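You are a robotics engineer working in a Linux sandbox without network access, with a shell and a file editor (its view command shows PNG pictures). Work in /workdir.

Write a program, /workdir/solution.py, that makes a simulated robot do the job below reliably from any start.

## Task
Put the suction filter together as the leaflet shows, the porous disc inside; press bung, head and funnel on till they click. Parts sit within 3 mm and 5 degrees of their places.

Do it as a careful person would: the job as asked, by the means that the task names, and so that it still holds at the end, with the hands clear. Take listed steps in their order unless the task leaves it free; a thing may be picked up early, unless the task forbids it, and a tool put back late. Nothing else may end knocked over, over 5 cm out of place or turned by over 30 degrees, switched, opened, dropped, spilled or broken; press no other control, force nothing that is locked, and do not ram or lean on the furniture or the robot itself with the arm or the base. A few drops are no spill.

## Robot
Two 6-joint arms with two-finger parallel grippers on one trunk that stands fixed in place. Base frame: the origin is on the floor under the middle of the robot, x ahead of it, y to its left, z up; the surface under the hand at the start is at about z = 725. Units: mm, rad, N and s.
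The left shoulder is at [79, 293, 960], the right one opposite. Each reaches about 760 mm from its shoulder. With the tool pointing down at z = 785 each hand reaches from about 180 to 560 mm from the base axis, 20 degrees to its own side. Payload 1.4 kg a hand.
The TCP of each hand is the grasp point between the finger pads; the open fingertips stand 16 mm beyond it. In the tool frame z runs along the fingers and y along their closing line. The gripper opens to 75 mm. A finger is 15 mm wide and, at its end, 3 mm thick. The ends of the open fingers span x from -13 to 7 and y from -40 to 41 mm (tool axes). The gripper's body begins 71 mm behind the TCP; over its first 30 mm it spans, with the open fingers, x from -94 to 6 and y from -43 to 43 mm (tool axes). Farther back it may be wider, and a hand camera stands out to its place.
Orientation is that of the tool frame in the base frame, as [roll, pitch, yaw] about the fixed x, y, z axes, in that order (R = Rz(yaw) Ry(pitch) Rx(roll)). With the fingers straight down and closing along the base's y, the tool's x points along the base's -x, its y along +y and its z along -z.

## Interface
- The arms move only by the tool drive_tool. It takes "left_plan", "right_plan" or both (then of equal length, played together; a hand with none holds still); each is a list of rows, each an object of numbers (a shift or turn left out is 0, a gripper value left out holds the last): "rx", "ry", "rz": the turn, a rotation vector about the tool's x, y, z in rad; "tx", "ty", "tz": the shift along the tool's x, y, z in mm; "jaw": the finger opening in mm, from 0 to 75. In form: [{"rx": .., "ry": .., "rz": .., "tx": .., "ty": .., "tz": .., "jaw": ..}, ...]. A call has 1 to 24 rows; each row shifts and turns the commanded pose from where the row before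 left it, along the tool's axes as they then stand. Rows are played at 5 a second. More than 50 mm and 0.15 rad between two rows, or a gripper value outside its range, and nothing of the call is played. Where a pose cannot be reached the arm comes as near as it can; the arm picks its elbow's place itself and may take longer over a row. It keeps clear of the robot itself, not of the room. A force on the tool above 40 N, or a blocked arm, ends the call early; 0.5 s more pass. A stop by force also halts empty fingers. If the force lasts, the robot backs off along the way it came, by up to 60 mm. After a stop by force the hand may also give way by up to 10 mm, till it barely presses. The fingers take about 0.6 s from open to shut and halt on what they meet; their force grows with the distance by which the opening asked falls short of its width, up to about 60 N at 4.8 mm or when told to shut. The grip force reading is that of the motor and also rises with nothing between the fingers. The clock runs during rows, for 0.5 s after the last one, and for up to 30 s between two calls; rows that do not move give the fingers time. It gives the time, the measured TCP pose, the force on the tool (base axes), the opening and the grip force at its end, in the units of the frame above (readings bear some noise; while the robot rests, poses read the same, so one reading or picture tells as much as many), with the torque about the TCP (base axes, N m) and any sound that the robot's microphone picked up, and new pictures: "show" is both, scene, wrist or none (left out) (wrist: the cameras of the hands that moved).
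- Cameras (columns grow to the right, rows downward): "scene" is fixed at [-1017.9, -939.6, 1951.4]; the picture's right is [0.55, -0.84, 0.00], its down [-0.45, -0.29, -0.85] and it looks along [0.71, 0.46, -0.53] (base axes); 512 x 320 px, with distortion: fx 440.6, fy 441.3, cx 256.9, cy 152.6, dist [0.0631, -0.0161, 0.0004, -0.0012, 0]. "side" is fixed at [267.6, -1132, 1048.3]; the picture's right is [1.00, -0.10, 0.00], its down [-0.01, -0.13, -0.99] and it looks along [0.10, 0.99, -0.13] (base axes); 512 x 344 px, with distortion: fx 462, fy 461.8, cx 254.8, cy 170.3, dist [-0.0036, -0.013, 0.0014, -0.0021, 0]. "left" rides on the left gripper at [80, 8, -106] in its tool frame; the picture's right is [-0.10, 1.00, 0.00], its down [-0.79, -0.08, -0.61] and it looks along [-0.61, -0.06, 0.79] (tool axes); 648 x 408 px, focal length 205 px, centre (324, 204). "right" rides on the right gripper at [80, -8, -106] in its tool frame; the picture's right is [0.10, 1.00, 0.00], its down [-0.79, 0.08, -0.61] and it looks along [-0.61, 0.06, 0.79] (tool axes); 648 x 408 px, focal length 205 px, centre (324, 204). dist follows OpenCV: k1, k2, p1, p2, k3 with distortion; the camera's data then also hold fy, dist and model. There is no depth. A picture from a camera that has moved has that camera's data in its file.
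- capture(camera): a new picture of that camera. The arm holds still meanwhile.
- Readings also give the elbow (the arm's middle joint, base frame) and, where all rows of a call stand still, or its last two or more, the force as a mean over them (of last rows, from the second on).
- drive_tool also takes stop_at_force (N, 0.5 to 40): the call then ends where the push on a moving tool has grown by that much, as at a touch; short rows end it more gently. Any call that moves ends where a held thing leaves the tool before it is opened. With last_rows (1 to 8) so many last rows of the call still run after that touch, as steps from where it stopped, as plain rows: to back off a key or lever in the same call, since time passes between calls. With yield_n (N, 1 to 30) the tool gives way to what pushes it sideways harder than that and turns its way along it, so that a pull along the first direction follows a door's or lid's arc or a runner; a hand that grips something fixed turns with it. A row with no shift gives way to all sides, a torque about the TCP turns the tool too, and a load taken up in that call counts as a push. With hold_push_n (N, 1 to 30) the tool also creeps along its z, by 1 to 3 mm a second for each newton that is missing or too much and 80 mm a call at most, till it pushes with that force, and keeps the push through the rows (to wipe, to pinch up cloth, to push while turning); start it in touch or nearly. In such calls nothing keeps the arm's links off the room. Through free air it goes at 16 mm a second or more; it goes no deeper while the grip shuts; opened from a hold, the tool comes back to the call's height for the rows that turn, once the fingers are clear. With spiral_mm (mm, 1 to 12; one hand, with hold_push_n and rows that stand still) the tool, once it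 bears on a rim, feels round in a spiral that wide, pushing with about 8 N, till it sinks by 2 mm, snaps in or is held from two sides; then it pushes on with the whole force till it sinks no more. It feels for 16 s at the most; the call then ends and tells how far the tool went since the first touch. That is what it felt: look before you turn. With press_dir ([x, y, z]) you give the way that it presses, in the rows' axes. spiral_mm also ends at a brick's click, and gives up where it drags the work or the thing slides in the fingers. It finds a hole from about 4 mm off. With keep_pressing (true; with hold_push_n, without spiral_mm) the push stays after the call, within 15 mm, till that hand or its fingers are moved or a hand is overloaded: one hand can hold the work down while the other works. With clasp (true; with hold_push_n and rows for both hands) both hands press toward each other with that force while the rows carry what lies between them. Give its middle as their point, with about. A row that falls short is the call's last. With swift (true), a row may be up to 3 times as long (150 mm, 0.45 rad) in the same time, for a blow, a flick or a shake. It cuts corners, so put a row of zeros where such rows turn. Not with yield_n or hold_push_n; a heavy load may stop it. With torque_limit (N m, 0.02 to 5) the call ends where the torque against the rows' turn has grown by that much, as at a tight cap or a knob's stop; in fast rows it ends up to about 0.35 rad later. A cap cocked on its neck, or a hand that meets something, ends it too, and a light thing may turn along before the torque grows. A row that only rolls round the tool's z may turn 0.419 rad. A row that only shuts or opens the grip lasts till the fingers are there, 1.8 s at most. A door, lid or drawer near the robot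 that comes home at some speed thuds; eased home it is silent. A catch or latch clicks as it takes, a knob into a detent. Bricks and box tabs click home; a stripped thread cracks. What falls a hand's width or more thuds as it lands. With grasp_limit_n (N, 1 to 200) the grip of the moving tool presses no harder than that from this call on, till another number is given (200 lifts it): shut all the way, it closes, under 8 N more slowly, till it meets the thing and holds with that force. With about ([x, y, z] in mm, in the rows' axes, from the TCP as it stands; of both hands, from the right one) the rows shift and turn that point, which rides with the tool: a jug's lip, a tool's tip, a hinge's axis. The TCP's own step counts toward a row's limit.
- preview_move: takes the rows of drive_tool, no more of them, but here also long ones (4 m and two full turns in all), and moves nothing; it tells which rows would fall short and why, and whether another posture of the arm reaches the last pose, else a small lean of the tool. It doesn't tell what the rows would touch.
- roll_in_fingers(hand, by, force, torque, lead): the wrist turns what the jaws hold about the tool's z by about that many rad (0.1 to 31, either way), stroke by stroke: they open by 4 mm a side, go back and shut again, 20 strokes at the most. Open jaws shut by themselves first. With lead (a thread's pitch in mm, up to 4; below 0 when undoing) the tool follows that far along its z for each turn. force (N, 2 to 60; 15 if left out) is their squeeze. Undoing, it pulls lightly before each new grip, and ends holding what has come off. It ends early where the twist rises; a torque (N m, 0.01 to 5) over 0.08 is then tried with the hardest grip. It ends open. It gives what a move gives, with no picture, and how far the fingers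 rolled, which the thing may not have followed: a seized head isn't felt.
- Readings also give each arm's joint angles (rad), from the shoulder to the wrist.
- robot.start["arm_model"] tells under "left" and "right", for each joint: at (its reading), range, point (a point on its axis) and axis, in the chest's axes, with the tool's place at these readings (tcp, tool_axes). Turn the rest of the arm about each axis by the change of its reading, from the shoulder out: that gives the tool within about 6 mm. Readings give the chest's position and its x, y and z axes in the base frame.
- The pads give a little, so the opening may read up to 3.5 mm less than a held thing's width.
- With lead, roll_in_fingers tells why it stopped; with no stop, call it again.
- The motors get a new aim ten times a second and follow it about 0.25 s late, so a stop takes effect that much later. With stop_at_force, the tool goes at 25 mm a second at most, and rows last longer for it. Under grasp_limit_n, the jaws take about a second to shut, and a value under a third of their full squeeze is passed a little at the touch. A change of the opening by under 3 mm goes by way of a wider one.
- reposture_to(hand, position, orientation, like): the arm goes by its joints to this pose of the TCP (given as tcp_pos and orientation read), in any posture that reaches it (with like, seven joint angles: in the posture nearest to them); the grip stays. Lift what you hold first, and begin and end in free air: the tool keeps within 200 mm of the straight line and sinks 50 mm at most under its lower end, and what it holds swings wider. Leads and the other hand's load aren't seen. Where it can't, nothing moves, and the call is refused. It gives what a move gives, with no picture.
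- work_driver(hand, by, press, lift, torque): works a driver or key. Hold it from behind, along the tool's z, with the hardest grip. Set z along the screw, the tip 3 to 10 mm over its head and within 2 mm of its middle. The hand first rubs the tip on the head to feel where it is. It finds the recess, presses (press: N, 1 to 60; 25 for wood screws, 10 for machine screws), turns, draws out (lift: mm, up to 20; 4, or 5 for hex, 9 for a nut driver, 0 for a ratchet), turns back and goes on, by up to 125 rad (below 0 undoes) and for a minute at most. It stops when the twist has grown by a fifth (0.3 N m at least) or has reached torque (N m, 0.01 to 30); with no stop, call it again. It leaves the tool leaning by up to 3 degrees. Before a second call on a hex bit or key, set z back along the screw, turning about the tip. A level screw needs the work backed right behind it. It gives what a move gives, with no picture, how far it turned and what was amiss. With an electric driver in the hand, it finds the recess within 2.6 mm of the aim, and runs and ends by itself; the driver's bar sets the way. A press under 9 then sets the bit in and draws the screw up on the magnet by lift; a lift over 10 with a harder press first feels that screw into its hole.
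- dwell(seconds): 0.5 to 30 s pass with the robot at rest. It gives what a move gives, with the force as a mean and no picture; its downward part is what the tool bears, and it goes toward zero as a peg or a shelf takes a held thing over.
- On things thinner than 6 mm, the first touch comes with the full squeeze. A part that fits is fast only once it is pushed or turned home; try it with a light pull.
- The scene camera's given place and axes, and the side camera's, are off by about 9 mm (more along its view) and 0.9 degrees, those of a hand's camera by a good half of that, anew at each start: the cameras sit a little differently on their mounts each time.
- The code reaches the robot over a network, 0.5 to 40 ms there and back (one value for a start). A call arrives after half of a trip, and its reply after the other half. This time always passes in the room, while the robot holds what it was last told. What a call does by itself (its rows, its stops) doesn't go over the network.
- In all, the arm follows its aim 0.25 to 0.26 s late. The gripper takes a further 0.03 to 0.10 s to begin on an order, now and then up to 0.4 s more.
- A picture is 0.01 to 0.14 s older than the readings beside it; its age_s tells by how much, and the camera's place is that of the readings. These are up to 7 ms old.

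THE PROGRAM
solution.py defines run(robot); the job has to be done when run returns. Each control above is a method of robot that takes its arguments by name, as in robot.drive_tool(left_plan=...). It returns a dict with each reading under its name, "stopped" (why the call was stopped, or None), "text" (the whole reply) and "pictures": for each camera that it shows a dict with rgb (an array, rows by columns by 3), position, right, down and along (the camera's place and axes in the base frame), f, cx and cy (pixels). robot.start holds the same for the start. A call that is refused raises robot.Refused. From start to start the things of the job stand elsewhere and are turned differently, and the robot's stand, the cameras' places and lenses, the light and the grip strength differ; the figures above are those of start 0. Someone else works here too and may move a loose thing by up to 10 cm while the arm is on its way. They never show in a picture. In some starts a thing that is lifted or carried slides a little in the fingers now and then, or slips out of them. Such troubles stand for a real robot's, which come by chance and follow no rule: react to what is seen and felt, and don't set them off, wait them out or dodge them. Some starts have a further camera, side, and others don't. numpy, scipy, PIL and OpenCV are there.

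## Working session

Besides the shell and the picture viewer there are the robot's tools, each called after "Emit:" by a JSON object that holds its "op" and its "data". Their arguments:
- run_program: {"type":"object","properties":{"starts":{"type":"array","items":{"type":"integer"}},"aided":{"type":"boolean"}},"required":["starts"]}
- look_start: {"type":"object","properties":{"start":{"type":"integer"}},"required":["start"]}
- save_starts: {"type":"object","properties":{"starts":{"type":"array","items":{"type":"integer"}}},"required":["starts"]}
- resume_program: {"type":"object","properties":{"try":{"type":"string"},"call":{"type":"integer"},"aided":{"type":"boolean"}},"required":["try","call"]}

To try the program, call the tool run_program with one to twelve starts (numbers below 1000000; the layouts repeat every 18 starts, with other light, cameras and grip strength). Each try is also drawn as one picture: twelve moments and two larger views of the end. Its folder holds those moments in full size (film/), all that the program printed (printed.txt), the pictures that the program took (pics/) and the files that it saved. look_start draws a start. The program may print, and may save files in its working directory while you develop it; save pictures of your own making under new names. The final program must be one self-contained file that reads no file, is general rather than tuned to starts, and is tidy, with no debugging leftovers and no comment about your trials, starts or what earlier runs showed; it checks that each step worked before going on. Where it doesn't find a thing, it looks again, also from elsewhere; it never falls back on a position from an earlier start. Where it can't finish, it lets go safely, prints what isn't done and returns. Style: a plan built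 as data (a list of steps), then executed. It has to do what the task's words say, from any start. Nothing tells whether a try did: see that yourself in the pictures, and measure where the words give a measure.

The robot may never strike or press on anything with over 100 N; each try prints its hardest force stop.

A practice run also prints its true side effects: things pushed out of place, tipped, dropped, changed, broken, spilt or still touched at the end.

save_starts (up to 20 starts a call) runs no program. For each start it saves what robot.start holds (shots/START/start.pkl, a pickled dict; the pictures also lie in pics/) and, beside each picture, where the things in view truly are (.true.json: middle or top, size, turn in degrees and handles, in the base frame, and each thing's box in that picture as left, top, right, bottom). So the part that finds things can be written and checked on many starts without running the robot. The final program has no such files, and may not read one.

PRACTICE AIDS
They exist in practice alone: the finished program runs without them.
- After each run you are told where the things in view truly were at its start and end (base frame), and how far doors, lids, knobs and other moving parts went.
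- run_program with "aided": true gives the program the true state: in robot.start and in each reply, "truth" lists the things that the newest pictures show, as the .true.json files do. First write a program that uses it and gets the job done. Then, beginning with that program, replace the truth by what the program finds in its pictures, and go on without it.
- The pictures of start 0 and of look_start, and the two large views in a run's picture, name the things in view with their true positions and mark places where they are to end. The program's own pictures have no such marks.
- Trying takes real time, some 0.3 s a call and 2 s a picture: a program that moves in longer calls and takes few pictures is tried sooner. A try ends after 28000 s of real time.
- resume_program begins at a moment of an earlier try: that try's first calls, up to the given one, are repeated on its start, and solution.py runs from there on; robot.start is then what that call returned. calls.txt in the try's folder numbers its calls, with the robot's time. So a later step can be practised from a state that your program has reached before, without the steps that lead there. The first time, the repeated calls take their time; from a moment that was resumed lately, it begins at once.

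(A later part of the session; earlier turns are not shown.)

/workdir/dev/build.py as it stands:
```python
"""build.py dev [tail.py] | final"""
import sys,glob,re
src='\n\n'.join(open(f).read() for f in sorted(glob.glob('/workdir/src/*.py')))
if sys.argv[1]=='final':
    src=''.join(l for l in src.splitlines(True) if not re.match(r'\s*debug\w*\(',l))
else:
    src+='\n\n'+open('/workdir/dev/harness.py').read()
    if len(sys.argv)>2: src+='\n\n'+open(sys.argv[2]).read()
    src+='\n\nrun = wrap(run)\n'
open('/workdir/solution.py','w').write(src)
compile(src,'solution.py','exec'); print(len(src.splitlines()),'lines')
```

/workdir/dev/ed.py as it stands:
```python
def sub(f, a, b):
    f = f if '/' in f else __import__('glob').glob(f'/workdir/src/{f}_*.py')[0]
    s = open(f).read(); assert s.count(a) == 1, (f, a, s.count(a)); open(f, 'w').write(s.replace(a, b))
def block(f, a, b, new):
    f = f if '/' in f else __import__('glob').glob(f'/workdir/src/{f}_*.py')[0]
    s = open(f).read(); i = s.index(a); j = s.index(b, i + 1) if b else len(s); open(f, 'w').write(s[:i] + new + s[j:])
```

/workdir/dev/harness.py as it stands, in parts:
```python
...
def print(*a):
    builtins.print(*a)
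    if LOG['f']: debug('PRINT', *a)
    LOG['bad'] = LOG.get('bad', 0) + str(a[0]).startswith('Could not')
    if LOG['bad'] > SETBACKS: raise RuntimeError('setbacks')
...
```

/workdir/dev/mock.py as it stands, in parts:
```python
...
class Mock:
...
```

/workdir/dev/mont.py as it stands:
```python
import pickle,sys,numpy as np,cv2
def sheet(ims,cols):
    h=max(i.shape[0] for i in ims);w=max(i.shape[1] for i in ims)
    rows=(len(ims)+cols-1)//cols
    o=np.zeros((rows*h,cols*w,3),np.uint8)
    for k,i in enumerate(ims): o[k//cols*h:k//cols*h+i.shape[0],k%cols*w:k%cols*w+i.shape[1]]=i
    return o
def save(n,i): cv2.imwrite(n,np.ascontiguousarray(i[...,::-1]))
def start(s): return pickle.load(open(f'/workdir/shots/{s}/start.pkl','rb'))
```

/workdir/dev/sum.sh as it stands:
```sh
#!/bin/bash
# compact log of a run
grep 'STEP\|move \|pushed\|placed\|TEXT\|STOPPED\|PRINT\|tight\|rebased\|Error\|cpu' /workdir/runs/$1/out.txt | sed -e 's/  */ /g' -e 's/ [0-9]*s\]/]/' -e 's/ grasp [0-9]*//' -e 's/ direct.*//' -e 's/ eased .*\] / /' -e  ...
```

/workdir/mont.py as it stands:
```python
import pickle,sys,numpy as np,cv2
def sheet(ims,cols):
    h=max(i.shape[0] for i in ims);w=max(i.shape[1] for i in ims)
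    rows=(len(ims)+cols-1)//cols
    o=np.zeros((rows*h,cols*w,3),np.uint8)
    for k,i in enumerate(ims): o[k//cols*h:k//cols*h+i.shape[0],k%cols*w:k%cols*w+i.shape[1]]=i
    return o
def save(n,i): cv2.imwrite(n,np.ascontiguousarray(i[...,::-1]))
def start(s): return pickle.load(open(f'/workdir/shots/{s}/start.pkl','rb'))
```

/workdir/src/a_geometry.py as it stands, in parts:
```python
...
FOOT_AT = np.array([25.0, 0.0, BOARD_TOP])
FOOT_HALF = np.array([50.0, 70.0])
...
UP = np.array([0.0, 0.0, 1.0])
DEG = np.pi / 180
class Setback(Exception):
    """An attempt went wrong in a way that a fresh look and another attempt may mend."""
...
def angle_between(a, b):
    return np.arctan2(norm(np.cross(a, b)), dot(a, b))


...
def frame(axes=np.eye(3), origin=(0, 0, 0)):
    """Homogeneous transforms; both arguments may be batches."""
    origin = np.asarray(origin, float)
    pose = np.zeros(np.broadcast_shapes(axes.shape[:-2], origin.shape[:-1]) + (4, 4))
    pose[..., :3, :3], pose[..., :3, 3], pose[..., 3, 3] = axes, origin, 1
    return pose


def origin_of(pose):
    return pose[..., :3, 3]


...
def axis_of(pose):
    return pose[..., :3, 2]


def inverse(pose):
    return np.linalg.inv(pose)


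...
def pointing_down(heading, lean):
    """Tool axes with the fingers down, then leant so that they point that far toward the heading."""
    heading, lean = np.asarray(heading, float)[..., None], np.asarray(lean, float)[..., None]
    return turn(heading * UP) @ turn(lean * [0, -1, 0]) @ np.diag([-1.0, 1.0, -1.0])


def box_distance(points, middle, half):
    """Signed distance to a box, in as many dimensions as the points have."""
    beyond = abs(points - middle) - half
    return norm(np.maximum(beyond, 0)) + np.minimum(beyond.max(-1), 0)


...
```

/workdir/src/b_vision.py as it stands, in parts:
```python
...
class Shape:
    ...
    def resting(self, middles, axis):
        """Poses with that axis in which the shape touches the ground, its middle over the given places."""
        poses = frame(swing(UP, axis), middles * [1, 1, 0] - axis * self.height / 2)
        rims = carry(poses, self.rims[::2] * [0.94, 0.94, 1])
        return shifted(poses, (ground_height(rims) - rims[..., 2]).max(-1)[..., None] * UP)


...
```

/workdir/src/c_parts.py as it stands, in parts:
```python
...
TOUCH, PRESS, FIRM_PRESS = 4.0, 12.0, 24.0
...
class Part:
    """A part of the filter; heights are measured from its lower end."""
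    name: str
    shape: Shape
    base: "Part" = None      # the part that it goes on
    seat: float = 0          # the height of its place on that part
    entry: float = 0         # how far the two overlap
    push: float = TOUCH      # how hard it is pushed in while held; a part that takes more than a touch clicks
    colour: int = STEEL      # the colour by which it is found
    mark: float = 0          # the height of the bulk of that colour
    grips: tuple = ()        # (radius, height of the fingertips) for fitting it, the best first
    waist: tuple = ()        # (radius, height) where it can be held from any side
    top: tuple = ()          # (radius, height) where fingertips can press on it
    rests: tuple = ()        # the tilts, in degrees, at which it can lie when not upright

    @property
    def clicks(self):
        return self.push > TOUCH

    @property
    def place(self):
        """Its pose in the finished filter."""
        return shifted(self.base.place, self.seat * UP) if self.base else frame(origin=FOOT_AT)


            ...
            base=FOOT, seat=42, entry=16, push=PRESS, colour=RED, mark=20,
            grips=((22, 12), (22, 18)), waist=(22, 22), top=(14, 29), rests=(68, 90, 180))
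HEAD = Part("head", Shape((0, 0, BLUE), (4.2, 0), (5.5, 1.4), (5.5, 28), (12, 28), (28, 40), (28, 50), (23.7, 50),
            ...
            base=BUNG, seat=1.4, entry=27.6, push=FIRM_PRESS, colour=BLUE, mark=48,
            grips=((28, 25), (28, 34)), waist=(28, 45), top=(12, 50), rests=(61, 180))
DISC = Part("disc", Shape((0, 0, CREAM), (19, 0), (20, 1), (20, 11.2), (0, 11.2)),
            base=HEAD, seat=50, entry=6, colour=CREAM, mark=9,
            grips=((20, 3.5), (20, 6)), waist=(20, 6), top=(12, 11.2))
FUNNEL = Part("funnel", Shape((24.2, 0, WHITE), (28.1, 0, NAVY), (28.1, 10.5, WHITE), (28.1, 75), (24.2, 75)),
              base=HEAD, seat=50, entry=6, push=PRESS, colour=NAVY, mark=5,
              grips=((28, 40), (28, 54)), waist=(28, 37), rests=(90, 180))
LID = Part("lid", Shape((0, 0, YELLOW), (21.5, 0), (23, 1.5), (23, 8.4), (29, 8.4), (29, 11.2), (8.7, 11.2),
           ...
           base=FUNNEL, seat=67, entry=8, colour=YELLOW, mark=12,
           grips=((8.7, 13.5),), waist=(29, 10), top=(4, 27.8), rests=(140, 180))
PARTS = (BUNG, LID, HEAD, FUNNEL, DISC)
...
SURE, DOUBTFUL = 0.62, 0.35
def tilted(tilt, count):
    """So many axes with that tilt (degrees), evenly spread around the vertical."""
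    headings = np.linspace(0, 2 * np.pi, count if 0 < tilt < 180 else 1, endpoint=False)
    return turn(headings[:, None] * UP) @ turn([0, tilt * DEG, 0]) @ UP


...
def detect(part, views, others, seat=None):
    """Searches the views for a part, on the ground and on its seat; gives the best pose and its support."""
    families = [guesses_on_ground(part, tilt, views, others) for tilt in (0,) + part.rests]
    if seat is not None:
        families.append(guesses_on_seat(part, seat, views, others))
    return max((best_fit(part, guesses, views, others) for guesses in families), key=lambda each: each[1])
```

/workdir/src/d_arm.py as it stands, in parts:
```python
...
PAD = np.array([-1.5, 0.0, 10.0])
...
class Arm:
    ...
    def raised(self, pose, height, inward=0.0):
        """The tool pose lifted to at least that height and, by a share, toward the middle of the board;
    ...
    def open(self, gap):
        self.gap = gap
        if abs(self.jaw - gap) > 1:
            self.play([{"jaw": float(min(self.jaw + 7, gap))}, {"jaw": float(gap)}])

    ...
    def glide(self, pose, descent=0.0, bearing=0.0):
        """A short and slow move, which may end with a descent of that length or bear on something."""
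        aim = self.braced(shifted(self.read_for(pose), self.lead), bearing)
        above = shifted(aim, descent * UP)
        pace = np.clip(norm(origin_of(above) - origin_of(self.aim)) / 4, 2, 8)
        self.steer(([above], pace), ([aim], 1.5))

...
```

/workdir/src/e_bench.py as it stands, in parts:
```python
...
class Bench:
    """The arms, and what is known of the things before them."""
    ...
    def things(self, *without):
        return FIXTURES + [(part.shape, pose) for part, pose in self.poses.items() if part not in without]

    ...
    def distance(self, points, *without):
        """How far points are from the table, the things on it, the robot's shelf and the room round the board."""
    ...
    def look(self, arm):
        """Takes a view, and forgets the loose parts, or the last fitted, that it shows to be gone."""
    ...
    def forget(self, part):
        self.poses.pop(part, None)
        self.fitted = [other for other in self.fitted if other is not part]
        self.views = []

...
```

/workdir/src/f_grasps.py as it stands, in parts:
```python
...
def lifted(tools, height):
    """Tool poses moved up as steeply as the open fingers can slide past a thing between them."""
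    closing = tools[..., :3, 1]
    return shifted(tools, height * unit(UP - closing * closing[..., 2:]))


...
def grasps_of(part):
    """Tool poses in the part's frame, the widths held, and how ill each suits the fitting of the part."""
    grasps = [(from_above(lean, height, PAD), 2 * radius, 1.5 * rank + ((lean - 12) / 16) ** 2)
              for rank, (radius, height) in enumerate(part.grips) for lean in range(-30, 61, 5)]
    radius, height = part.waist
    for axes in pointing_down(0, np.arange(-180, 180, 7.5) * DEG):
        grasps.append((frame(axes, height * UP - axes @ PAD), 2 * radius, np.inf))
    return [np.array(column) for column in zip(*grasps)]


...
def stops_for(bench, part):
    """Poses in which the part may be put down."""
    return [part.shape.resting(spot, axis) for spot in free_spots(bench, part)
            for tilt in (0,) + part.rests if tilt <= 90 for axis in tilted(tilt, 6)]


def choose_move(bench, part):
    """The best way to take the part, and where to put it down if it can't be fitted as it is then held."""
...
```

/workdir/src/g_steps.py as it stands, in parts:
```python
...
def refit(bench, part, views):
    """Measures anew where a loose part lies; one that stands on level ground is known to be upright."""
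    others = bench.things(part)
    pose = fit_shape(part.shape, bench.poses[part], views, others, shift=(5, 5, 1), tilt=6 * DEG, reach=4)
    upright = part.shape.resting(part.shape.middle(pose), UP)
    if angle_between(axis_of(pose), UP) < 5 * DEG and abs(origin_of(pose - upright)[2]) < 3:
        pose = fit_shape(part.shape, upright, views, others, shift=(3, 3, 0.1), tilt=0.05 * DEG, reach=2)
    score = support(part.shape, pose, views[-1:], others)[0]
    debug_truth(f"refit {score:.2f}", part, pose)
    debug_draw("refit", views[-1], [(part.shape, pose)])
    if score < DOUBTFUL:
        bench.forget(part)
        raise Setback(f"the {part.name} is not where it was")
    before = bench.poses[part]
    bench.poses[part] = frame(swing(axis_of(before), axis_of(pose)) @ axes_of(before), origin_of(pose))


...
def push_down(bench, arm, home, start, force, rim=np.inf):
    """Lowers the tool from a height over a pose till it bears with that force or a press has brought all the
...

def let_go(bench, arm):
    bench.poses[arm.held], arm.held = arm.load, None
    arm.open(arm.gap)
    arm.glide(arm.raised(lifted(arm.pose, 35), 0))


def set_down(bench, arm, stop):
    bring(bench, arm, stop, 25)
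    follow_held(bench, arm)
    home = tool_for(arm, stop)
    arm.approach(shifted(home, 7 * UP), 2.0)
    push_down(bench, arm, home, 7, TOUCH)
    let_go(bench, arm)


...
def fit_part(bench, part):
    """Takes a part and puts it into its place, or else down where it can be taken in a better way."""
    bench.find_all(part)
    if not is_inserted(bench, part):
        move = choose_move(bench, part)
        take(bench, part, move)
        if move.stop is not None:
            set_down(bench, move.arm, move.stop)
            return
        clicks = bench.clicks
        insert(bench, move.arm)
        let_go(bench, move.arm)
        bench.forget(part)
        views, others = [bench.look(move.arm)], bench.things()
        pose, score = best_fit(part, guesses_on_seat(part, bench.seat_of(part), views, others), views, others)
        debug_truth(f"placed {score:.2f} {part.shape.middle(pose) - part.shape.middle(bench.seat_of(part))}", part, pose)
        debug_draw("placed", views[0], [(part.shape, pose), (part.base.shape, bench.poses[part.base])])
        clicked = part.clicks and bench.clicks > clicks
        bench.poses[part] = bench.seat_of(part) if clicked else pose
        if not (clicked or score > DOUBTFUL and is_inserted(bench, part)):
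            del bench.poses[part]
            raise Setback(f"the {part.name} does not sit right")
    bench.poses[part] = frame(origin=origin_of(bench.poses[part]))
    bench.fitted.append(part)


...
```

```bash
cd /workdir && PYTHONPATH=dev python - <<'EOF'
from ed import *
sub('c','''    waist: tuple = ()        # (radius, height) where it can be held from any side''','''    waists: tuple = ()       # (radius, height) where it can be held from any side''')
sub('c','''    rests: tuple = ()        # the tilts, in degrees, at which it can lie when not upright
''','''    rests: tuple = ()        # the tilts, in degrees, at which it can lie when not upright
    stops: tuple = (0,)      # the tilts at which it may be let go: it stays so, or falls toward upright
''')
sub('c','''grips=((22, 12), (22, 18)), waist=(22, 22), top=(14, 29), rests=(68, 90, 180))''','''grips=((22, 12), (22, 18)), waists=((22, 22), (16, 5)), top=(14, 29), rests=(68, 90, 180), stops=(0, 90))''')
sub('c','''grips=((28, 25), (28, 34)), waist=(28, 45), top=(12, 50), rests=(61, 180))''','''grips=((28, 25), (28, 34)), waists=((28, 45), (5.5, 13)), top=(12, 50), rests=(61, 90, 180), stops=(61, 82))''')
sub('c','''waist=(20, 6), top''','''top''')
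sub('c','''waist=(28, 37), rests=(90, 180))''','''waists=((28, 37),), rests=(90, 180), stops=(0, 90))''')
sub('c','''waist=(29, 10), top=(4, 27.8), rests=(140, 180))''','''waists=((29, 10),), top=(4, 27.8), rests=(140, 180), stops=(0, 70, 140))''')
sub('f','''    radius, height = part.waist
    for axes in pointing_down(0, np.arange(-180, 180, 7.5) * DEG):
        grasps.append((frame(axes, height * UP - axes @ PAD), 2 * radius, np.inf))
''','''    for radius, height in part.waists:
        free = 180 if radius > part.shape.radius - 1 else 53
        grasps += [(frame(axes, height * UP - axes @ PAD), 2 * radius, np.inf)
                   for axes in pointing_down(0, np.arange(180 - free, 180 + free, 7.5) * DEG)]
''')
sub('c','''where it can be held from any side''','''for turning it over; a narrow one is free from the lower end only''')
sub('f','''            for tilt in (0,) + part.rests if tilt <= 90 for axis in tilted(tilt, 6)]''','''            for tilt in part.stops for axis in tilted(tilt, 6)]''')
sub('g','''    if score < DOUBTFUL:
        bench.forget(part)
        raise Setback(f"the {part.name} is not where it was")
''','''    rival, merit = detect(part, views, others) if len(views) == 1 else (None, 0)
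    if merit > max(score + 0.08, SURE) and angle_between(axis_of(rival), axis_of(pose)) > 15 * DEG:
        bench.poses[part] = rival
        raise Setback(f"the {part.name} lies otherwise than it seemed from afar")
    if score < DOUBTFUL:
        bench.forget(part)
        raise Setback(f"the {part.name} is not where it was")
''')
sub('g','''    push_down(bench, arm, home, 7, TOUCH)
    let_go(bench, arm)
''','''    push_down(bench, arm, home, 7, TOUCH)
''')
sub('g','''    bench.poses[arm.held], arm.held = arm.load, None
    arm.open(arm.gap)
    arm.glide(arm.raised(lifted(arm.pose, 35), 0))
''','''    """Opens the fingers, draws them back and looks; where the part has come to rest is yet to be seen."""
    arm.held, bench.views = None, []
    arm.open(arm.gap)
    arm.glide(arm.raised(lifted(arm.pose, 35), 0))
    return bench.look(arm)
''')
sub('g','''            let_go(bench, arm)
            bench.forget(part)
            return
''','''            let_go(bench, arm)
            return
''')
sub('g','''            set_down(bench, move.arm, move.stop)
            return
''','''            set_down(bench, move.arm, move.stop)
            let_go(bench, move.arm)
            return
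''')
sub('g','''        let_go(bench, move.arm)
        bench.forget(part)
        views, others = [bench.look(move.arm)], bench.things()
''','''        views, others = [let_go(bench, move.arm)], bench.things()
''')
EOF
cat > dev/plan.py <<'EOF'
from mock import *
import builtins
def debug(*a): pass
import mock; mock.debug=debug
rng=np.random.default_rng(1)
for name in sys.argv[1].split(','):
  part=globals()[name]
  for tilt in ([int(a) for a in sys.argv[2].split(',')] if len(sys.argv)>2 else part.rests):
    out=[]
    for n in range(0,18,int(sys.argv[3]) if len(sys.argv)>3 else 3):
        m=Mock(n); b=Bench(m); b.board=m.B
        for a in b.arms: a.calibration.base=inverse(m.B)
        b.poses=dict(m.P); p=part.base
        while p: b.poses[p]=p.place; p=p.base
        del b.poses[part]
        while True:
            c=np.array([rng.uniform(-150,60),rng.uniform(-200,200),20])
            if len(sys.argv)>4: c[0]=float(sys.argv[4])-m.B[0,3]
            if min(sh.distance(o,c) for sh,o in b.things())>42 and box_distance(c[:2],FOOT_AT[:2],FOOT_HALF)>35: break
        ax=tilted(tilt,12); b.poses[part]=part.shape.resting(c,ax[rng.integers(len(ax))]); t=time.process_time()
        try:
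            mv=choose_move(b,part); r=('fit' if mv.stop is None else str(round(angle_between(axis_of(mv.stop),UP)/DEG)))+f'/w{mv.width:.0f}/s{angle_between(axis_of(mv.tool),-UP)/DEG:.0f}'
        except Setback: r=f'NONE{(c+origin_of(m.B))[:2].round()}'
        out.append(f'{r}({time.process_time()-t:.0f}s)')
    builtins.print(name,tilt,*out,flush=True)
EOF
cd dev; (timeout 550 python plan.py BUNG,LID > /tmp/p1.txt 2>&1 &) ; timeout 550 python plan.py HEAD,FUNNEL; cat /tmp/p1.txt
```

```text
HEAD 61 fit/w56/s22(1s) 61/w56/s19(4s) fit/w56/s20(3s) fit/w56/s31(1s) fit/w56/s51(1s) 61/w56/s22(4s)
HEAD 90 fit/w56/s50(1s) 61/w56/s10(4s) 61/w56/s18(3s) fit/w56/s40(4s) 61/w56/s22(4s) fit/w56/s45(1s)
HEAD 180 82/w11/s46(4s) 82/w11/s53(4s) 82/w11/s53(3s) 82/w11/s46(4s) 82/w11/s45(4s) 82/w11/s46(4s)
FUNNEL 90 90/w56/s10(3s) fit/w56/s40(3s) 0/w56/s45(3s) 0/w56/s53(3s) 0/w56/s30(3s) 90/w56/s12(3s)
FUNNEL 180 90/w56/s53(3s) 90/w56/s53(3s) 90/w56/s53(3s) 90/w56/s53(3s) 90/w56/s53(3s) 90/w56/s45(4s)
BUNG 68 fit/w44/s23(1s) fit/w44/s22(3s) 90/w44/s37(3s) fit/w44/s43(1s) fit/w44/s38(1s) 90/w44/s31(3s)
BUNG 90 fit/w44/s45(0s) 90/w44/s10(3s) 90/w44/s23(3s) 90/w32/s37(3s) 0/w44/s45(3s) fit/w44/s30(3s)
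BUNG 180 90/w32/s52(4s) 90/w32/s52(3s) 90/w32/s45(3s) 90/w32/s38(3s) 90/w32/s52(3s) 90/w32/s52(3s)
LID 140 70/w58/s51(4s) 70/w58/s32(3s) 70/w58/s36(3s) 70/w58/s29(3s) 70/w58/s36(3s) 70/w58/s21(3s)
LID 180 140/w58/s8(4s) 140/w58/s0(3s) 140/w58/s38(3s) 140/w58/s8(3s) 140/w58/s15(4s) 140/w58/s0(4s)
```

```bash
cd /workdir/dev; (for x in 195 215; do echo x $x; timeout 280 python plan.py BUNG,LID,DISC 0 3 $x; done > /tmp/p1.txt 2>&1 &) ; for x in 180 195 215; do echo x $x; timeout 280 python plan.py FUNNEL 0 3 $x; done; python plan.py HEAD 61 3 215; sleep 5; cat /tmp/p1.txt
```

```text
x 180
FUNNEL 0 fit/w56/s15(1s) fit/w56/s5(1s) fit/w56/s15(0s) fit/w56/s20(1s) fit/w56/s5(1s) fit/w56/s5(1s)
x 195
FUNNEL 0 fit/w56/s15(1s) fit/w56/s5(1s) fit/w56/s15(1s) fit/w56/s20(3s) fit/w56/s10(1s) fit/w56/s5(1s)
x 215
FUNNEL 0 fit/w56/s15(1s) fit/w56/s5(1s) fit/w56/s15(1s) fit/w56/s15(1s) fit/w56/s15(1s) fit/w56/s5(1s)
HEAD 61 NONE[215. 220.](1s) fit/w56/s31(1s) fit/w56/s18(0s) fit/w56/s31(1s) fit/w56/s31(1s) 61/w56/s35(4s)
x 195
BUNG 0 0/w44/s38(4s) fit/w44/s30(3s) fit/w44/s30(3s) fit/w44/s30(4s) fit/w44/s30(4s) fit/w44/s30(3s)
```

```bash
cd /workdir; sleep 45; cat /tmp/p1.txt; python dev/build.py dev; (python dev/mock.py '[5,8,9,10,16,17]' 0.25 0.25 > /tmp/mk.txt 2>&1 &)
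```

```text
x 195
BUNG 0 0/w44/s38(4s) fit/w44/s30(3s) fit/w44/s30(3s) fit/w44/s30(4s) fit/w44/s30(4s) fit/w44/s30(3s)
LID 0 fit/w17/s50(4s) fit/w17/s30(3s) fit/w17/s30(3s) fit/w17/s30(3s) fit/w17/s50(3s) fit/w17/s30(3s)
DISC 0 NONE[195. 207.](1s) fit/w40/s30(1s) 0/w40/s30(1s) fit/w40/s30(2s) fit/w40/s30(2s) fit/w40/s30(2s)
x 215
BUNG 0 fit/w44/s25(3s) fit/w44/s20(1s) fit/w44/s20(1s) fit/w44/s20(1s) fit/w44/s20(1s) fit/w44/s25(3s)
LID 0 fit/w17/s15(0s) fit/w17/s10(0s) fit/w17/s45(0s) fit/w17/s15(0s) fit/w17/s40(0s) fit/w17/s10(0s)
DISC 0 fit/w40/s25(2s) fit/w40/s15(1s) 0/w40/s30(1s) fit/w40/s45(1s) fit/w40/s20(1s) fit/w40/s40(1s)
1743 lines
```

Emit:
{"op": "run_program", "data": {"starts": [3,7,10,11], "aided": true}}

```text
start 3: the program ran to its end; ended at 562 s after 319 calls; force stops 0; side effects: none; picture: runs/022_start3/film.png
truly, at the start (base frame, mm): porous disc middle [233.0, 133.0, 731.0], turned 70.0 degrees; funnel lid middle [315.0, -282.0, 747.0], turned 150.0 degrees; rubber bung middle [400.0, 55.0, 747.0], turned 158.0 degrees; filter head middle [455.0, -230.0, 761.0], turned -164.0 degrees; filter funnel middle [226.0, -75.0, 762.0], turned 8.0 degrees; suction foot middle [407.0, -60.0, 762.0], turned -90.0 degrees; filter set board middle [380.0, -60.0, 743.0], turned -90.0 degrees; suction filter leaflet middle [658.0, -128.0, 858.0], turned -87.0 degrees
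truly, at the end (base frame, mm): porous disc middle [405.0, -59.0, 832.0], turned 166.0 degrees; funnel lid middle [405.0, -60.0, 907.0], turned 142.0 degrees; rubber bung middle [405.0, -60.0, 790.0], turned 120.0 degrees; filter head middle [405.0, -60.0, 804.0], turned -74.0 degrees; filter funnel middle [405.0, -60.0, 864.0], turned 169.0 degrees; folded teal t-shirt middle [374.0, -619.0, 754.0], turned -89.0 degrees; folded teal t-shirt middle [391.0, -614.0, 734.0], turned -91.0 degrees; suction foot middle [407.0, -60.0, 762.0], turned -90.0 degrees; filter set board middle [380.0, -60.0, 743.0], turned -90.0 degrees
The bung is no longer where it was.
Could not put the bung into the foot this time: something has been moved.
Could not lay the disc into the head this time: the disc does not sit right.
Could not press the head on till it clicks this time: the right hand has met something.
The suction filter is put together.

start 7: the program ran to its end; ended at 491 s after 285 calls; force stops 0; side effects: none; picture: runs/022_start7/film.png
truly, at the start (base frame, mm): porous disc middle [340.0, 194.0, 739.0], turned -103.0 degrees; funnel lid middle [301.0, 49.0, 744.0], turned -63.0 degrees; rubber bung middle [574.0, 196.0, 744.0], turned 126.0 degrees; filter head middle [352.0, -203.0, 761.0], turned 9.0 degrees; filter funnel middle [357.0, 314.0, 767.0], turned -33.0 degrees; filter set board middle [430.0, 40.0, 743.0], turned -90.0 degrees; suction foot middle [457.0, 40.0, 762.0], turned -90.0 degrees
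truly, at the end (base frame, mm): porous disc middle [456.0, 40.0, 832.0], turned -73.0 degrees; funnel lid middle [457.0, 39.0, 907.0], turned -14.0 degrees; rubber bung middle [455.0, 40.0, 790.0], turned 148.0 degrees; filter head middle [456.0, 40.0, 804.0], turned 9.0 degrees; filter funnel middle [456.0, 40.0, 864.0], turned -103.0 degrees; folded teal t-shirt middle [424.0, -519.0, 754.0], turned -89.0 degrees; folded teal t-shirt middle [441.0, -514.0, 734.0], turned -91.0 degrees
The suction filter is put together.

start 10: the program ran to its end; ended at 485 s after 273 calls; force stops 0; side effects: none; picture: runs/022_start10/film.png
truly, at the start (base frame, mm): porous disc middle [389.0, 355.0, 735.0], turned 149.0 degrees; funnel lid middle [431.0, -41.0, 747.0], turned 69.0 degrees; rubber bung middle [336.0, 224.0, 744.0], turned 102.0 degrees; filter head middle [331.0, -156.0, 753.0], turned -64.0 degrees; filter funnel middle [511.0, 324.0, 770.0], turned 107.0 degrees; filter set board middle [480.0, 90.0, 743.0], turned -90.0 degrees; suction foot middle [507.0, 90.0, 762.0], turned -90.0 degrees
truly, at the end (base frame, mm): porous disc middle [506.0, 90.0, 832.0], turned 69.0 degrees; funnel lid middle [507.0, 88.0, 908.0], turned 76.0 degrees; rubber bung middle [505.0, 90.0, 790.0], turned 20.0 degrees; filter head middle [505.0, 90.0, 804.0], turned -34.0 degrees; filter funnel middle [506.0, 89.0, 864.0], turned 74.0 degrees; folded teal t-shirt middle [474.0, -469.0, 754.0], turned -89.0 degrees; folded teal t-shirt middle [491.0, -464.0, 734.0], turned -91.0 degrees
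Could not put the bung into the foot this time: the right arm was stopped (stopped in row 8 (right hand): the held thing left the tool; the commanded pose is now the measured one).
The suction filter is put together.

start 11: the program ran to its end; ended at 646 s after 374 calls; force stops 0; side effects: none; picture: runs/022_start11/film.png
truly, at the start (base frame, mm): porous disc middle [510.0, 181.0, 735.0], turned 88.0 degrees; funnel lid middle [420.0, -181.0, 747.0], turned 93.0 degrees; rubber bung middle [241.0, 83.0, 744.0], turned -87.0 degrees; filter head middle [283.0, -19.0, 761.0], turned 51.0 degrees; filter funnel middle [327.0, 225.0, 770.0], turned 117.0 degrees; suction foot middle [407.0, 40.0, 762.0], turned -90.0 degrees; filter set board middle [380.0, 40.0, 743.0], turned -90.0 degrees; suction filter leaflet middle [689.0, 62.0, 858.0], turned -88.0 degrees
truly, at the end (base frame, mm): porous disc middle [407.0, 40.0, 832.0], turned 48.0 degrees; funnel lid middle [407.0, 41.0, 908.0], turned 122.0 degrees; rubber bung middle [405.0, 40.0, 790.0], turned 164.0 degrees; filter head middle [406.0, 40.0, 804.0], turned 70.0 degrees; filter funnel middle [407.0, 40.0, 864.0], turned 116.0 degrees; folded teal t-shirt middle [374.0, -519.0, 754.0], turned -89.0 degrees; folded teal t-shirt middle [391.0, -514.0, 734.0], turned -91.0 degrees
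The disc is no longer where it was.
Could not put the funnel on the head this time: something has been moved.
Could not lay the disc into the head this time: no hand can get at the disc.
Could not lay the disc into the head this time: the fingers did not close on the disc.
Could not put the funnel on the head this time: the funnel does not sit right.
The suction filter is put together.
```

```bash
cd /workdir; dev/sum.sh 022_start3 150 | sed -n '8,45p'; echo ----; dev/sum.sh 022_start11 150 | sed -n '8,60p'; cat /tmp/mk.txt | cut -c1-130
```

```text
[53] pushed 13.5 0
[64] pushed 11.8 0
[73] pushed 12.8 0
[83] pushed 13.3 0
[95] pushed 11.9 0
[110] pushed 2.5 0
[113] placed 0.91 [-0.71 -1.61 2.23] bung [25.05 -0.8 66.74] tilt 0.5 [0.49 0.18] true [25. 0. 66.] tilt 0 @113
[113] STEP press the bung on till it clicks 1
[127] snap
[127] pushed -0.7 1
[128] STEP put the head into the bung 1
[128] move head 1 lean 15.0 costs 1.9 2.0 3.8
[171] snap
[172] pushed 0.8 2
[175] placed 0.82 [-0.17 0.25 0.03] head [25.15 1.12 79.53] tilt 0.5 [-0.37 -0.26] true [25. 1. 79.] tilt 0 @175
[175] STEP lay the disc into the head 1
[175] move disc 0 lean -20.0 costs 3.6 9.2 12.8
[210] pushed 5.8 2
[223] pushed 3.0 2
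[224] pop
[226] placed 0.76 [-0.03 0.93 0.18] disc [ 23.47 1.41 107.22] tilt 9.0 [-7.34 -5.2 ] true [ 24. 1. 109.] tilt 1 @226
[226] PRINT Could not lay the disc into the head this time: the disc does not sit right.
[226] STEP press the head on till it clicks 1
[235] snap
[238] PRINT Could not press the head on till it clicks this time: the right hand has met something.
[238] STEP lay the disc into the head 2
[238] STEP put the funnel on the head 1
[238] move funnel 1 lean -10.0 costs 2.2 5.9 8.1
[275] snap
[276] pushed 1.2 3
[279] placed 0.88 [ 0.33 -0.11 1.32] funnel [ 25.22 -0. 140.23] tilt 0.7 [-0.67 0.3 ] true [ 25. 0. 139.] tilt 0 @279
[279] STEP put the lid on the funnel 1
[279] move lid 1 lean 15.0 costs 2.2 2.6 4.8
[314] pushed -1.3 3
[317] placed 0.86 [-0.07 -0.52 -1.15] lid [ 24.79 -0.08 181.61] tilt 0.8 [ 0.81 -0.09] true [ 25. 0. 182.] tilt 0 @317
[317] STEP take the hands away 1
[319] PRINT The suction filter is put together.
[319] cpu 32.740072991
----
[85] pushed 14.9 0
[96] pushed 13.8 0
[105] pushed 13.8 0
[123] pushed 3.0 0
[126] placed 0.87 [-1.06 -1.31 2.88] bung [24.64 -1.49 67.38] tilt 0.5 [0.49 0.03] true [25. 0. 66.] tilt 0 @126
[126] STEP press the bung on till it clicks 1
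[140] snap
[141] pushed -0.1 1
[142] STEP put the head into the bung 1
[142] move head 0 lean 15.0 costs 1.4 2.2 3.6
[182] snap
[183] pushed 0.6 2
[186] placed 0.77 [-0.43 -0.47 0.46] head [25.04 -0.75 79.88] tilt 0.4 [-0.28 0.32] true [25. 0. 79.] tilt 0 @186
[186] STEP lay the disc into the head 1
[186] move disc 0 lean 35.0 costs 2.5 4.8 7.3
[222] pushed 1.9 2
[225] placed 0.48 [ 0.1 -0.59 0.21] disc [ 25.74 -0.73 107.6 ] tilt 1.0 [-0.93 0.28] true [ 26. 0. 107.] tilt 0 @225
[225] STEP put the funnel on the head 1
[225] move funnel 0 lean 15.0 costs 1.3 2.0 3.2
[236] PRINT The disc is no longer where it was.
[236] PRINT Could not put the funnel on the head this time: something has been moved.
[236] STEP lay the disc into the head 2
[236] move disc 0 lean -30.0 costs inf 10.8 inf
[236] move disc 0 lean -30.0 costs inf 11.6 inf
[236] PRINT Could not lay the disc into the head this time: no hand can get at the disc.
[236] STEP lay the disc into the head 3
[236] tight route left -0.11978107477371225
[239] move disc 0 lean 20.0 costs 4.1 3.1 7.2
[252] PRINT Could not lay the disc into the head this time: the fingers did not close on the disc.
[252] STEP lay the disc into the head 4
[253] STEP put the funnel on the head 2
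[253] move funnel 0 lean 15.0 costs 1.3 2.0 3.3
[284] snap, pop
[286] snap
[287] pop
[287] pushed 1.7 2
[290] placed 0.77 [ 2.11 -2.28 -4.96] funnel [ 27.67 -2.41 133.9 ] tilt 4.6 [ 2.43 -3.91] true [ 26. 0. 139.] tilt 0 @290
[290] PRINT Could not put the funnel on the head this time: the funnel does not sit right.
[290] STEP put the funnel on the head 3
[290] move funnel 0 lean 20.0 costs 2.1 2.0 4.0
[305] snap
[306] pop
[324] snap
[325] pushed 1.0 3
[328] placed 0.76 [-1.75 1.15 -0.23] funnel [ 26.11 -1.86 139.33] tilt 1.4 [ 1. -1.01] true [ 27. -1. 139.] tilt 1 @328
[328] STEP put the lid on the funnel 1
[328] move lid 1 lean 30.0 costs 1.8 4.4 6.2
[369] pushed -0.1 3
[372] placed 0.92 [ 0.89 1.56 -0.28] lid [ 26.92 0.8 182.04] tilt 1.2 [1.17 0.36] true [ 27. 1. 183.] tilt 1 @372
[372] STEP take the hands away 1
[374] PRINT The suction filter is put together.
[374] cpu 44.218302155
== 5
Could not put the bung into the foot this time: the left arm was stopped (held thing left).
Could not lay the disc into the head this time: the left arm was stopped (held thing left).
Could not lay the disc into the head this time: the left arm was stopped (held thing left).
Could not lay the disc into the head this time: the left arm was stopped (held thing left).
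Could not lay the disc into the head this time: the left arm was stopped (held thing left).
Could not put the lid on the funnel this time: the left arm was stopped (held thing left).
Could not put the lid on the funnel this time: the left arm was stopped (held thing left).
The suction filter is put together.
  on ['foot', 'bung', 'head', 'disc', 'funnel', 'lid'] 4 hits 0 calls 389 t 538 cpu 57
== 8
Could not lay the disc into the head this time: the left arm was stopped (held thing left).
Could not put the funnel on the head this time: the left arm was stopped (held thing left).
Could not put the funnel on the head this time: the left arm was stopped (held thing left).
Could not put the lid on the funnel this time: the right arm was stopped (held thing left).
Could not put the lid on the funnel this time: the right arm was stopped (held thing left).
The suction filter is put together.
  on ['foot', 'bung', 'head', 'disc', 'funnel', 'lid'] 4 hits 0 calls 372 t 527 cpu 83
== 9
Could not put the bung into the foot this time: the left arm was stopped (held thing left).
Could not put the head into the bung this time: the left arm was stopped (held thing left).
Could not put the head into the bung this time: the left arm was stopped (held thing left).
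The suction filter is put together.
  on ['foot', 'bung', 'head', 'disc', 'funnel', 'lid'] 4 hits 0 calls 304 t 445 cpu 50
== 10
Could not put the funnel on the head this time: the left arm was stopped (held thing left).
Could not put the lid on the funnel this time: the left arm was stopped (held thing left).
Could not put the lid on the funnel this time: the left arm was stopped (held thing left).
Could not put the lid on the funnel this time: the lid lies otherwise than it seemed from afar.
The suction filter is put together.
  on ['foot', 'bung', 'head', 'disc', 'funnel', 'lid'] 4 hits 0 calls 326 t 486 cpu 52
== 16
The head is no longer where it was.
Could not lay the disc into the head this time: something has been moved.
The head is no longer where it was.
Could not lay the disc into the head this time: something has been moved.
The head is no longer where it was.
Could not put the head into the bung this time: something has been moved.
Could not lay the disc into the head this time: the right arm was stopped (held thing left).
The suction filter is put together.
  on ['foot', 'bung', 'head', 'disc', 'funnel', 'lid'] 4 hits 0 calls 271 t 394 cpu 43
== 17
Could not put the head into the bung this time: the right arm was stopped (held thing left).
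Could not put the head into the bung this time: the left arm was stopped (held thing left).
Could not put the head into the bung this time: the head lies otherwise than it seemed from afar.
The suction filter is put together.
  on ['foot', 'bung', 'head', 'disc', 'funnel', 'lid'] 4 hits 0 calls 319 t 481 cpu 53
```

```bash
cd /workdir; sed -n '/^\[225 /,/^\[254 /p' runs/022_start11/out.txt | sed -e 's/  */ /g' -e 's/ [0-9]*s\]/]/' | grep -v 'miss\|route' | awk '!/^\[[0-9]*\] (disc|funnel) 0/ || $NF>0.4' | cut -c1-140; grep 'check disc' runs/022_start*/out.txt | awk '{print $1,$(NF-1),$NF}' | sed 's/runs.022_start//; s/.out.txt:/ /' | tr '\n' ';' | cut -c1-3000; ls runs/022_start11/*.jpg | sed -n '30,70p' | xargs -n1 basename | tr '\n' ' '; ls runs/022_start11/pics | tail -3
```

```text
[225] check lid 0.91 0.84
[225] disc 0.49 [ 25.74 -0.73 107.6 ] [-0.02 0. 1. ] 0.48
[225] disc 0.48 [ 24.1 1.25 109.28] [-0.01 -0.01 1. ] 0.47
[225] placed 0.48 [ 0.1 -0.59 0.21] disc [ 25.74 -0.73 107.6 ] tilt 1.0 [-0.93 0.28] true [ 26. 0. 107.] tilt 0 @225
[225] STEP put the funnel on the head 1
[225] move funnel 0 lean 15.0 grasp 9 costs 1.3 2.0 3.2 direct [3.25 7.84]
[229] check funnel 0.94 0.84
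[229] check disc 0.76 0.46
[229] refit 0.96 funnel [-53.04 185.22 45.59] tilt 0.0 [ 0. -0.01] true [-53. 185. 45.] tilt 0 @229
[229] funnel 0.95 [ 95.76 -122.5 49.77] [ 0.03 -0.17 0.98] 0.82
[229] funnel 0.89 [-53.35 185.64 46.46] [-0. -0. 1.] 0.96
[229] funnel 0.88 [-53.35 185.64 46.46] [-0. -0. 1.] 0.96
[229] funnel 0.47 [-46.26 168.64 35.41] [ 0.37 -0.91 -0.18] 0.41
[229] funnel 0.63 [ 57.3 -79.71 59.83] [-0.18 0.09 -0.98] 0.5
[234] check funnel 0.96 0.83
[234] check disc 0.71 0.45
[234] refit 0.97 funnel [-53.03 185.28 45.66] tilt 0.0 [-0. -0.02] true [-53. 185. 45.] tilt 0 @234
[236] check funnel 0.94 0.83
[236] check disc 0.22 0.45
[236] PRINT The disc is no longer where it was.
[236] PRINT Could not put the funnel on the head this time: something has been moved.
[236] STEP lay the disc into the head 2
[236] disc 0.86 [-125.92 -399.44 10.58] [ 0.07 -0.18 0.98] 0.63
[236] disc 0.67 [-155.39 -418.47 11.54] [ 0.3 -0.1 0.95] 0.57
[236] disc 0.61 [-141.04 -432.07 6.32] [ 0.05 -0.06 1. ] 0.54
[236] detected disc 0.63
[236] found disc [-125.92 -399.44 10.58] tilt 10.8 [ 3.73 -10.09] true [ 26. 0. 107.] tilt 0 @236
[236] move disc 0 lean -30.0 grasp 0 costs inf 10.8 inf direct [inf inf]
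[236] move disc 0 lean -30.0 grasp 0 costs inf 11.6 inf direct [inf inf]
[236] PRINT Could not lay the disc into the head this time: no hand can get at the disc.
[236] STEP lay the disc into the head 3
[239] check funnel 0.84 0.86
[239] disc 0.59 [ 105.29 -145.84 17.65] [-0. -0.25 0.97] 0.61
[239] disc 0.56 [ 103.28 -142.59 18.36] [-0.03 -0.16 0.99] 0.55
[239] disc 0.47 [ 104.12 -143.42 18.39] [-0.02 -0.19 0.98] 0.56
[239] disc 0.73 [ 26.93 -3.04 106.22] [-0.02 0.01 1. ] 0.7
[239] disc 0.65 [ 27.04 -3.26 106.07] [-0.02 0.01 1. ] 0.7
[239] disc 0.62 [ 26.88 -2.95 106.28] [-0.02 0.01 1. ] 0.7
[239] detected disc 0.7
[239] found disc [ 27.04 -3.26 106.07] tilt 1.3 [-1.08 0.75] true [ 26. 0. 107.] tilt 0 @239
[239] move disc 0 lean 20.0 grasp 10 costs 4.1 3.1 7.2 direct [7.16 9.46]
[242] check head 0.6 0.49
[242] check disc 0.72 0.7
[242] refit 0.68 disc [ 26.34 -1.03 106.37] tilt 1.4 [-0.82 1.18] true [ 26. 0. 107.] tilt 0 @242
[242] disc 0.6 [ 17.45 -417.72 9.73] [-0.04 -0.41 0.91] 0.45
[242] disc 0.58 [ -16.12 -416.71 9.75] [ 0.01 -0.41 0.91] 0.43
[248] check lid 0.93 0.59
[248] check head 0.56 0.48
[248] check disc 0.75 0.63
[248] refit 0.74 disc [ 26.08 -0.69 106.88] tilt 1.1 [-0.74 0.84] true [ 26. 0. 107.] tilt 0 @248
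[250] check lid 0.92 0.52
[250] check head 0.53 0.47
[250] check disc 0.81 0.59
[250] refit 0.76 disc [ 26.2 -0.92 106.77] tilt 1.2 [-0.81 0.85] true [ 26. 0. 107.] tilt 0 @250
[252] gripped 46.1 40 22.9 [-1.54 0.85 1.07]
[252] PRINT Could not lay the disc into the head this time: the fingers did not close on the disc.
[252] STEP lay the disc into the head 4
[253] STEP put the funnel on the head 2
[253] move funnel 0 lean 15.0 grasp 9 costs 1.3 2.0 3.3 direct [3.29 7.86]
10 [15 0.68 0.91;10 [20 0.7 0.9;10 [22 0.71 0.9;10 [36 0.74 0.92;10 [39 0.83 0.73;10 [45 0.81 0.9;10 [47 0.84 0.9;10 [86 0.78 0.9;10 [147 0.84 0.9;10 [153 0.8 0.9;10 [156 0.81 0.9;11 [126 0.74 0.9;11 [186 0.83 0.89;11 [190 0.7 0.89;11 [196 0.71 0.91;11 [198 0.69 0.91;11 [229 0.76 0.46;11 [234 0.71 0.45;11 [236 0.22 0.45;11 [242 0.72 0.7;11 [248 0.75 0.63;11 [250 0.81 0.59;11 [293 0.0 0.0;11 [298 0.0 0.0;11 [300 0.0 0.0;3 [15 0.85 0.88;3 [20 0.87 0.89;3 [24 0.86 0.89;3 [29 0.86 0.89;3 [32 0.87 0.89;3 [113 0.85 0.9;3 [117 0.86 0.9;3 [121 0.84 0.89;3 [175 0.85 0.9;3 [180 0.81 1.0;3 [185 0.89 0.98;3 [187 0.9 0.97;7 [47 0.83 0.9;7 [54 0.84 0.89;7 [56 0.82 0.78;7 [150 0.91 0.9;7 [156 0.83 0.9;7 [163 0.76 0.89;7 [165 0.73 0.89;
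d225_placed.jpg d229_refit.jpg d234_refit.jpg d242_refit.jpg d248_refit.jpg d250_refit.jpg d257_refit.jpg d263_refit.jpg d265_refit.jpg d273_base.jpg d277_base.jpg d280_base.jpg d290_placed.jpg d293_refit.jpg d298_refit.jpg d300_refit.jpg d310_base.jpg d314_base.jpg d316_base.jpg d328_placed.jpg d334_refit.jpg d340_refit.jpg d342_refit.jpg d350_base.jpg d353_base.jpg d357_base.jpg d372_placed.jpg 404_right.png
420_right.json
420_right.png
```

```bash
cd /workdir; cat dev/sh.py; python dev/sh.py c 3 runs/022_start11/d225_placed.jpg runs/022_start11/d27[37]_base.jpg runs/022_start11/d280_base.jpg runs/022_start11/d290_placed.jpg runs/022_start3/d226_placed.jpg
```

```text
import sys,glob
from mont import *
fs=[f for a in sys.argv[3:] for f in sorted(glob.glob(a))]
mode=sys.argv[1]; ims=[]
for f in fs:
    im=cv2.imread(f)[...,::-1]
    if f.endswith('png') and im.shape[1]==648: im=cv2.resize(im[::-1,::-1],None,fx=2,fy=2,interpolation=cv2.INTER_CUBIC)
    if mode=='c': im=im[280:680,448:848]
    elif mode=='f': im=cv2.resize(im,None,fx=.5,fy=.5,interpolation=cv2.INTER_AREA)
    im=np.ascontiguousarray(im); cv2.putText(im,f.split('start')[-1],(2,12),0,.45,(255,255,0),1); ims.append(im)
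save('/workdir/v/a.png',sheet(ims,int(sys.argv[2])))
```

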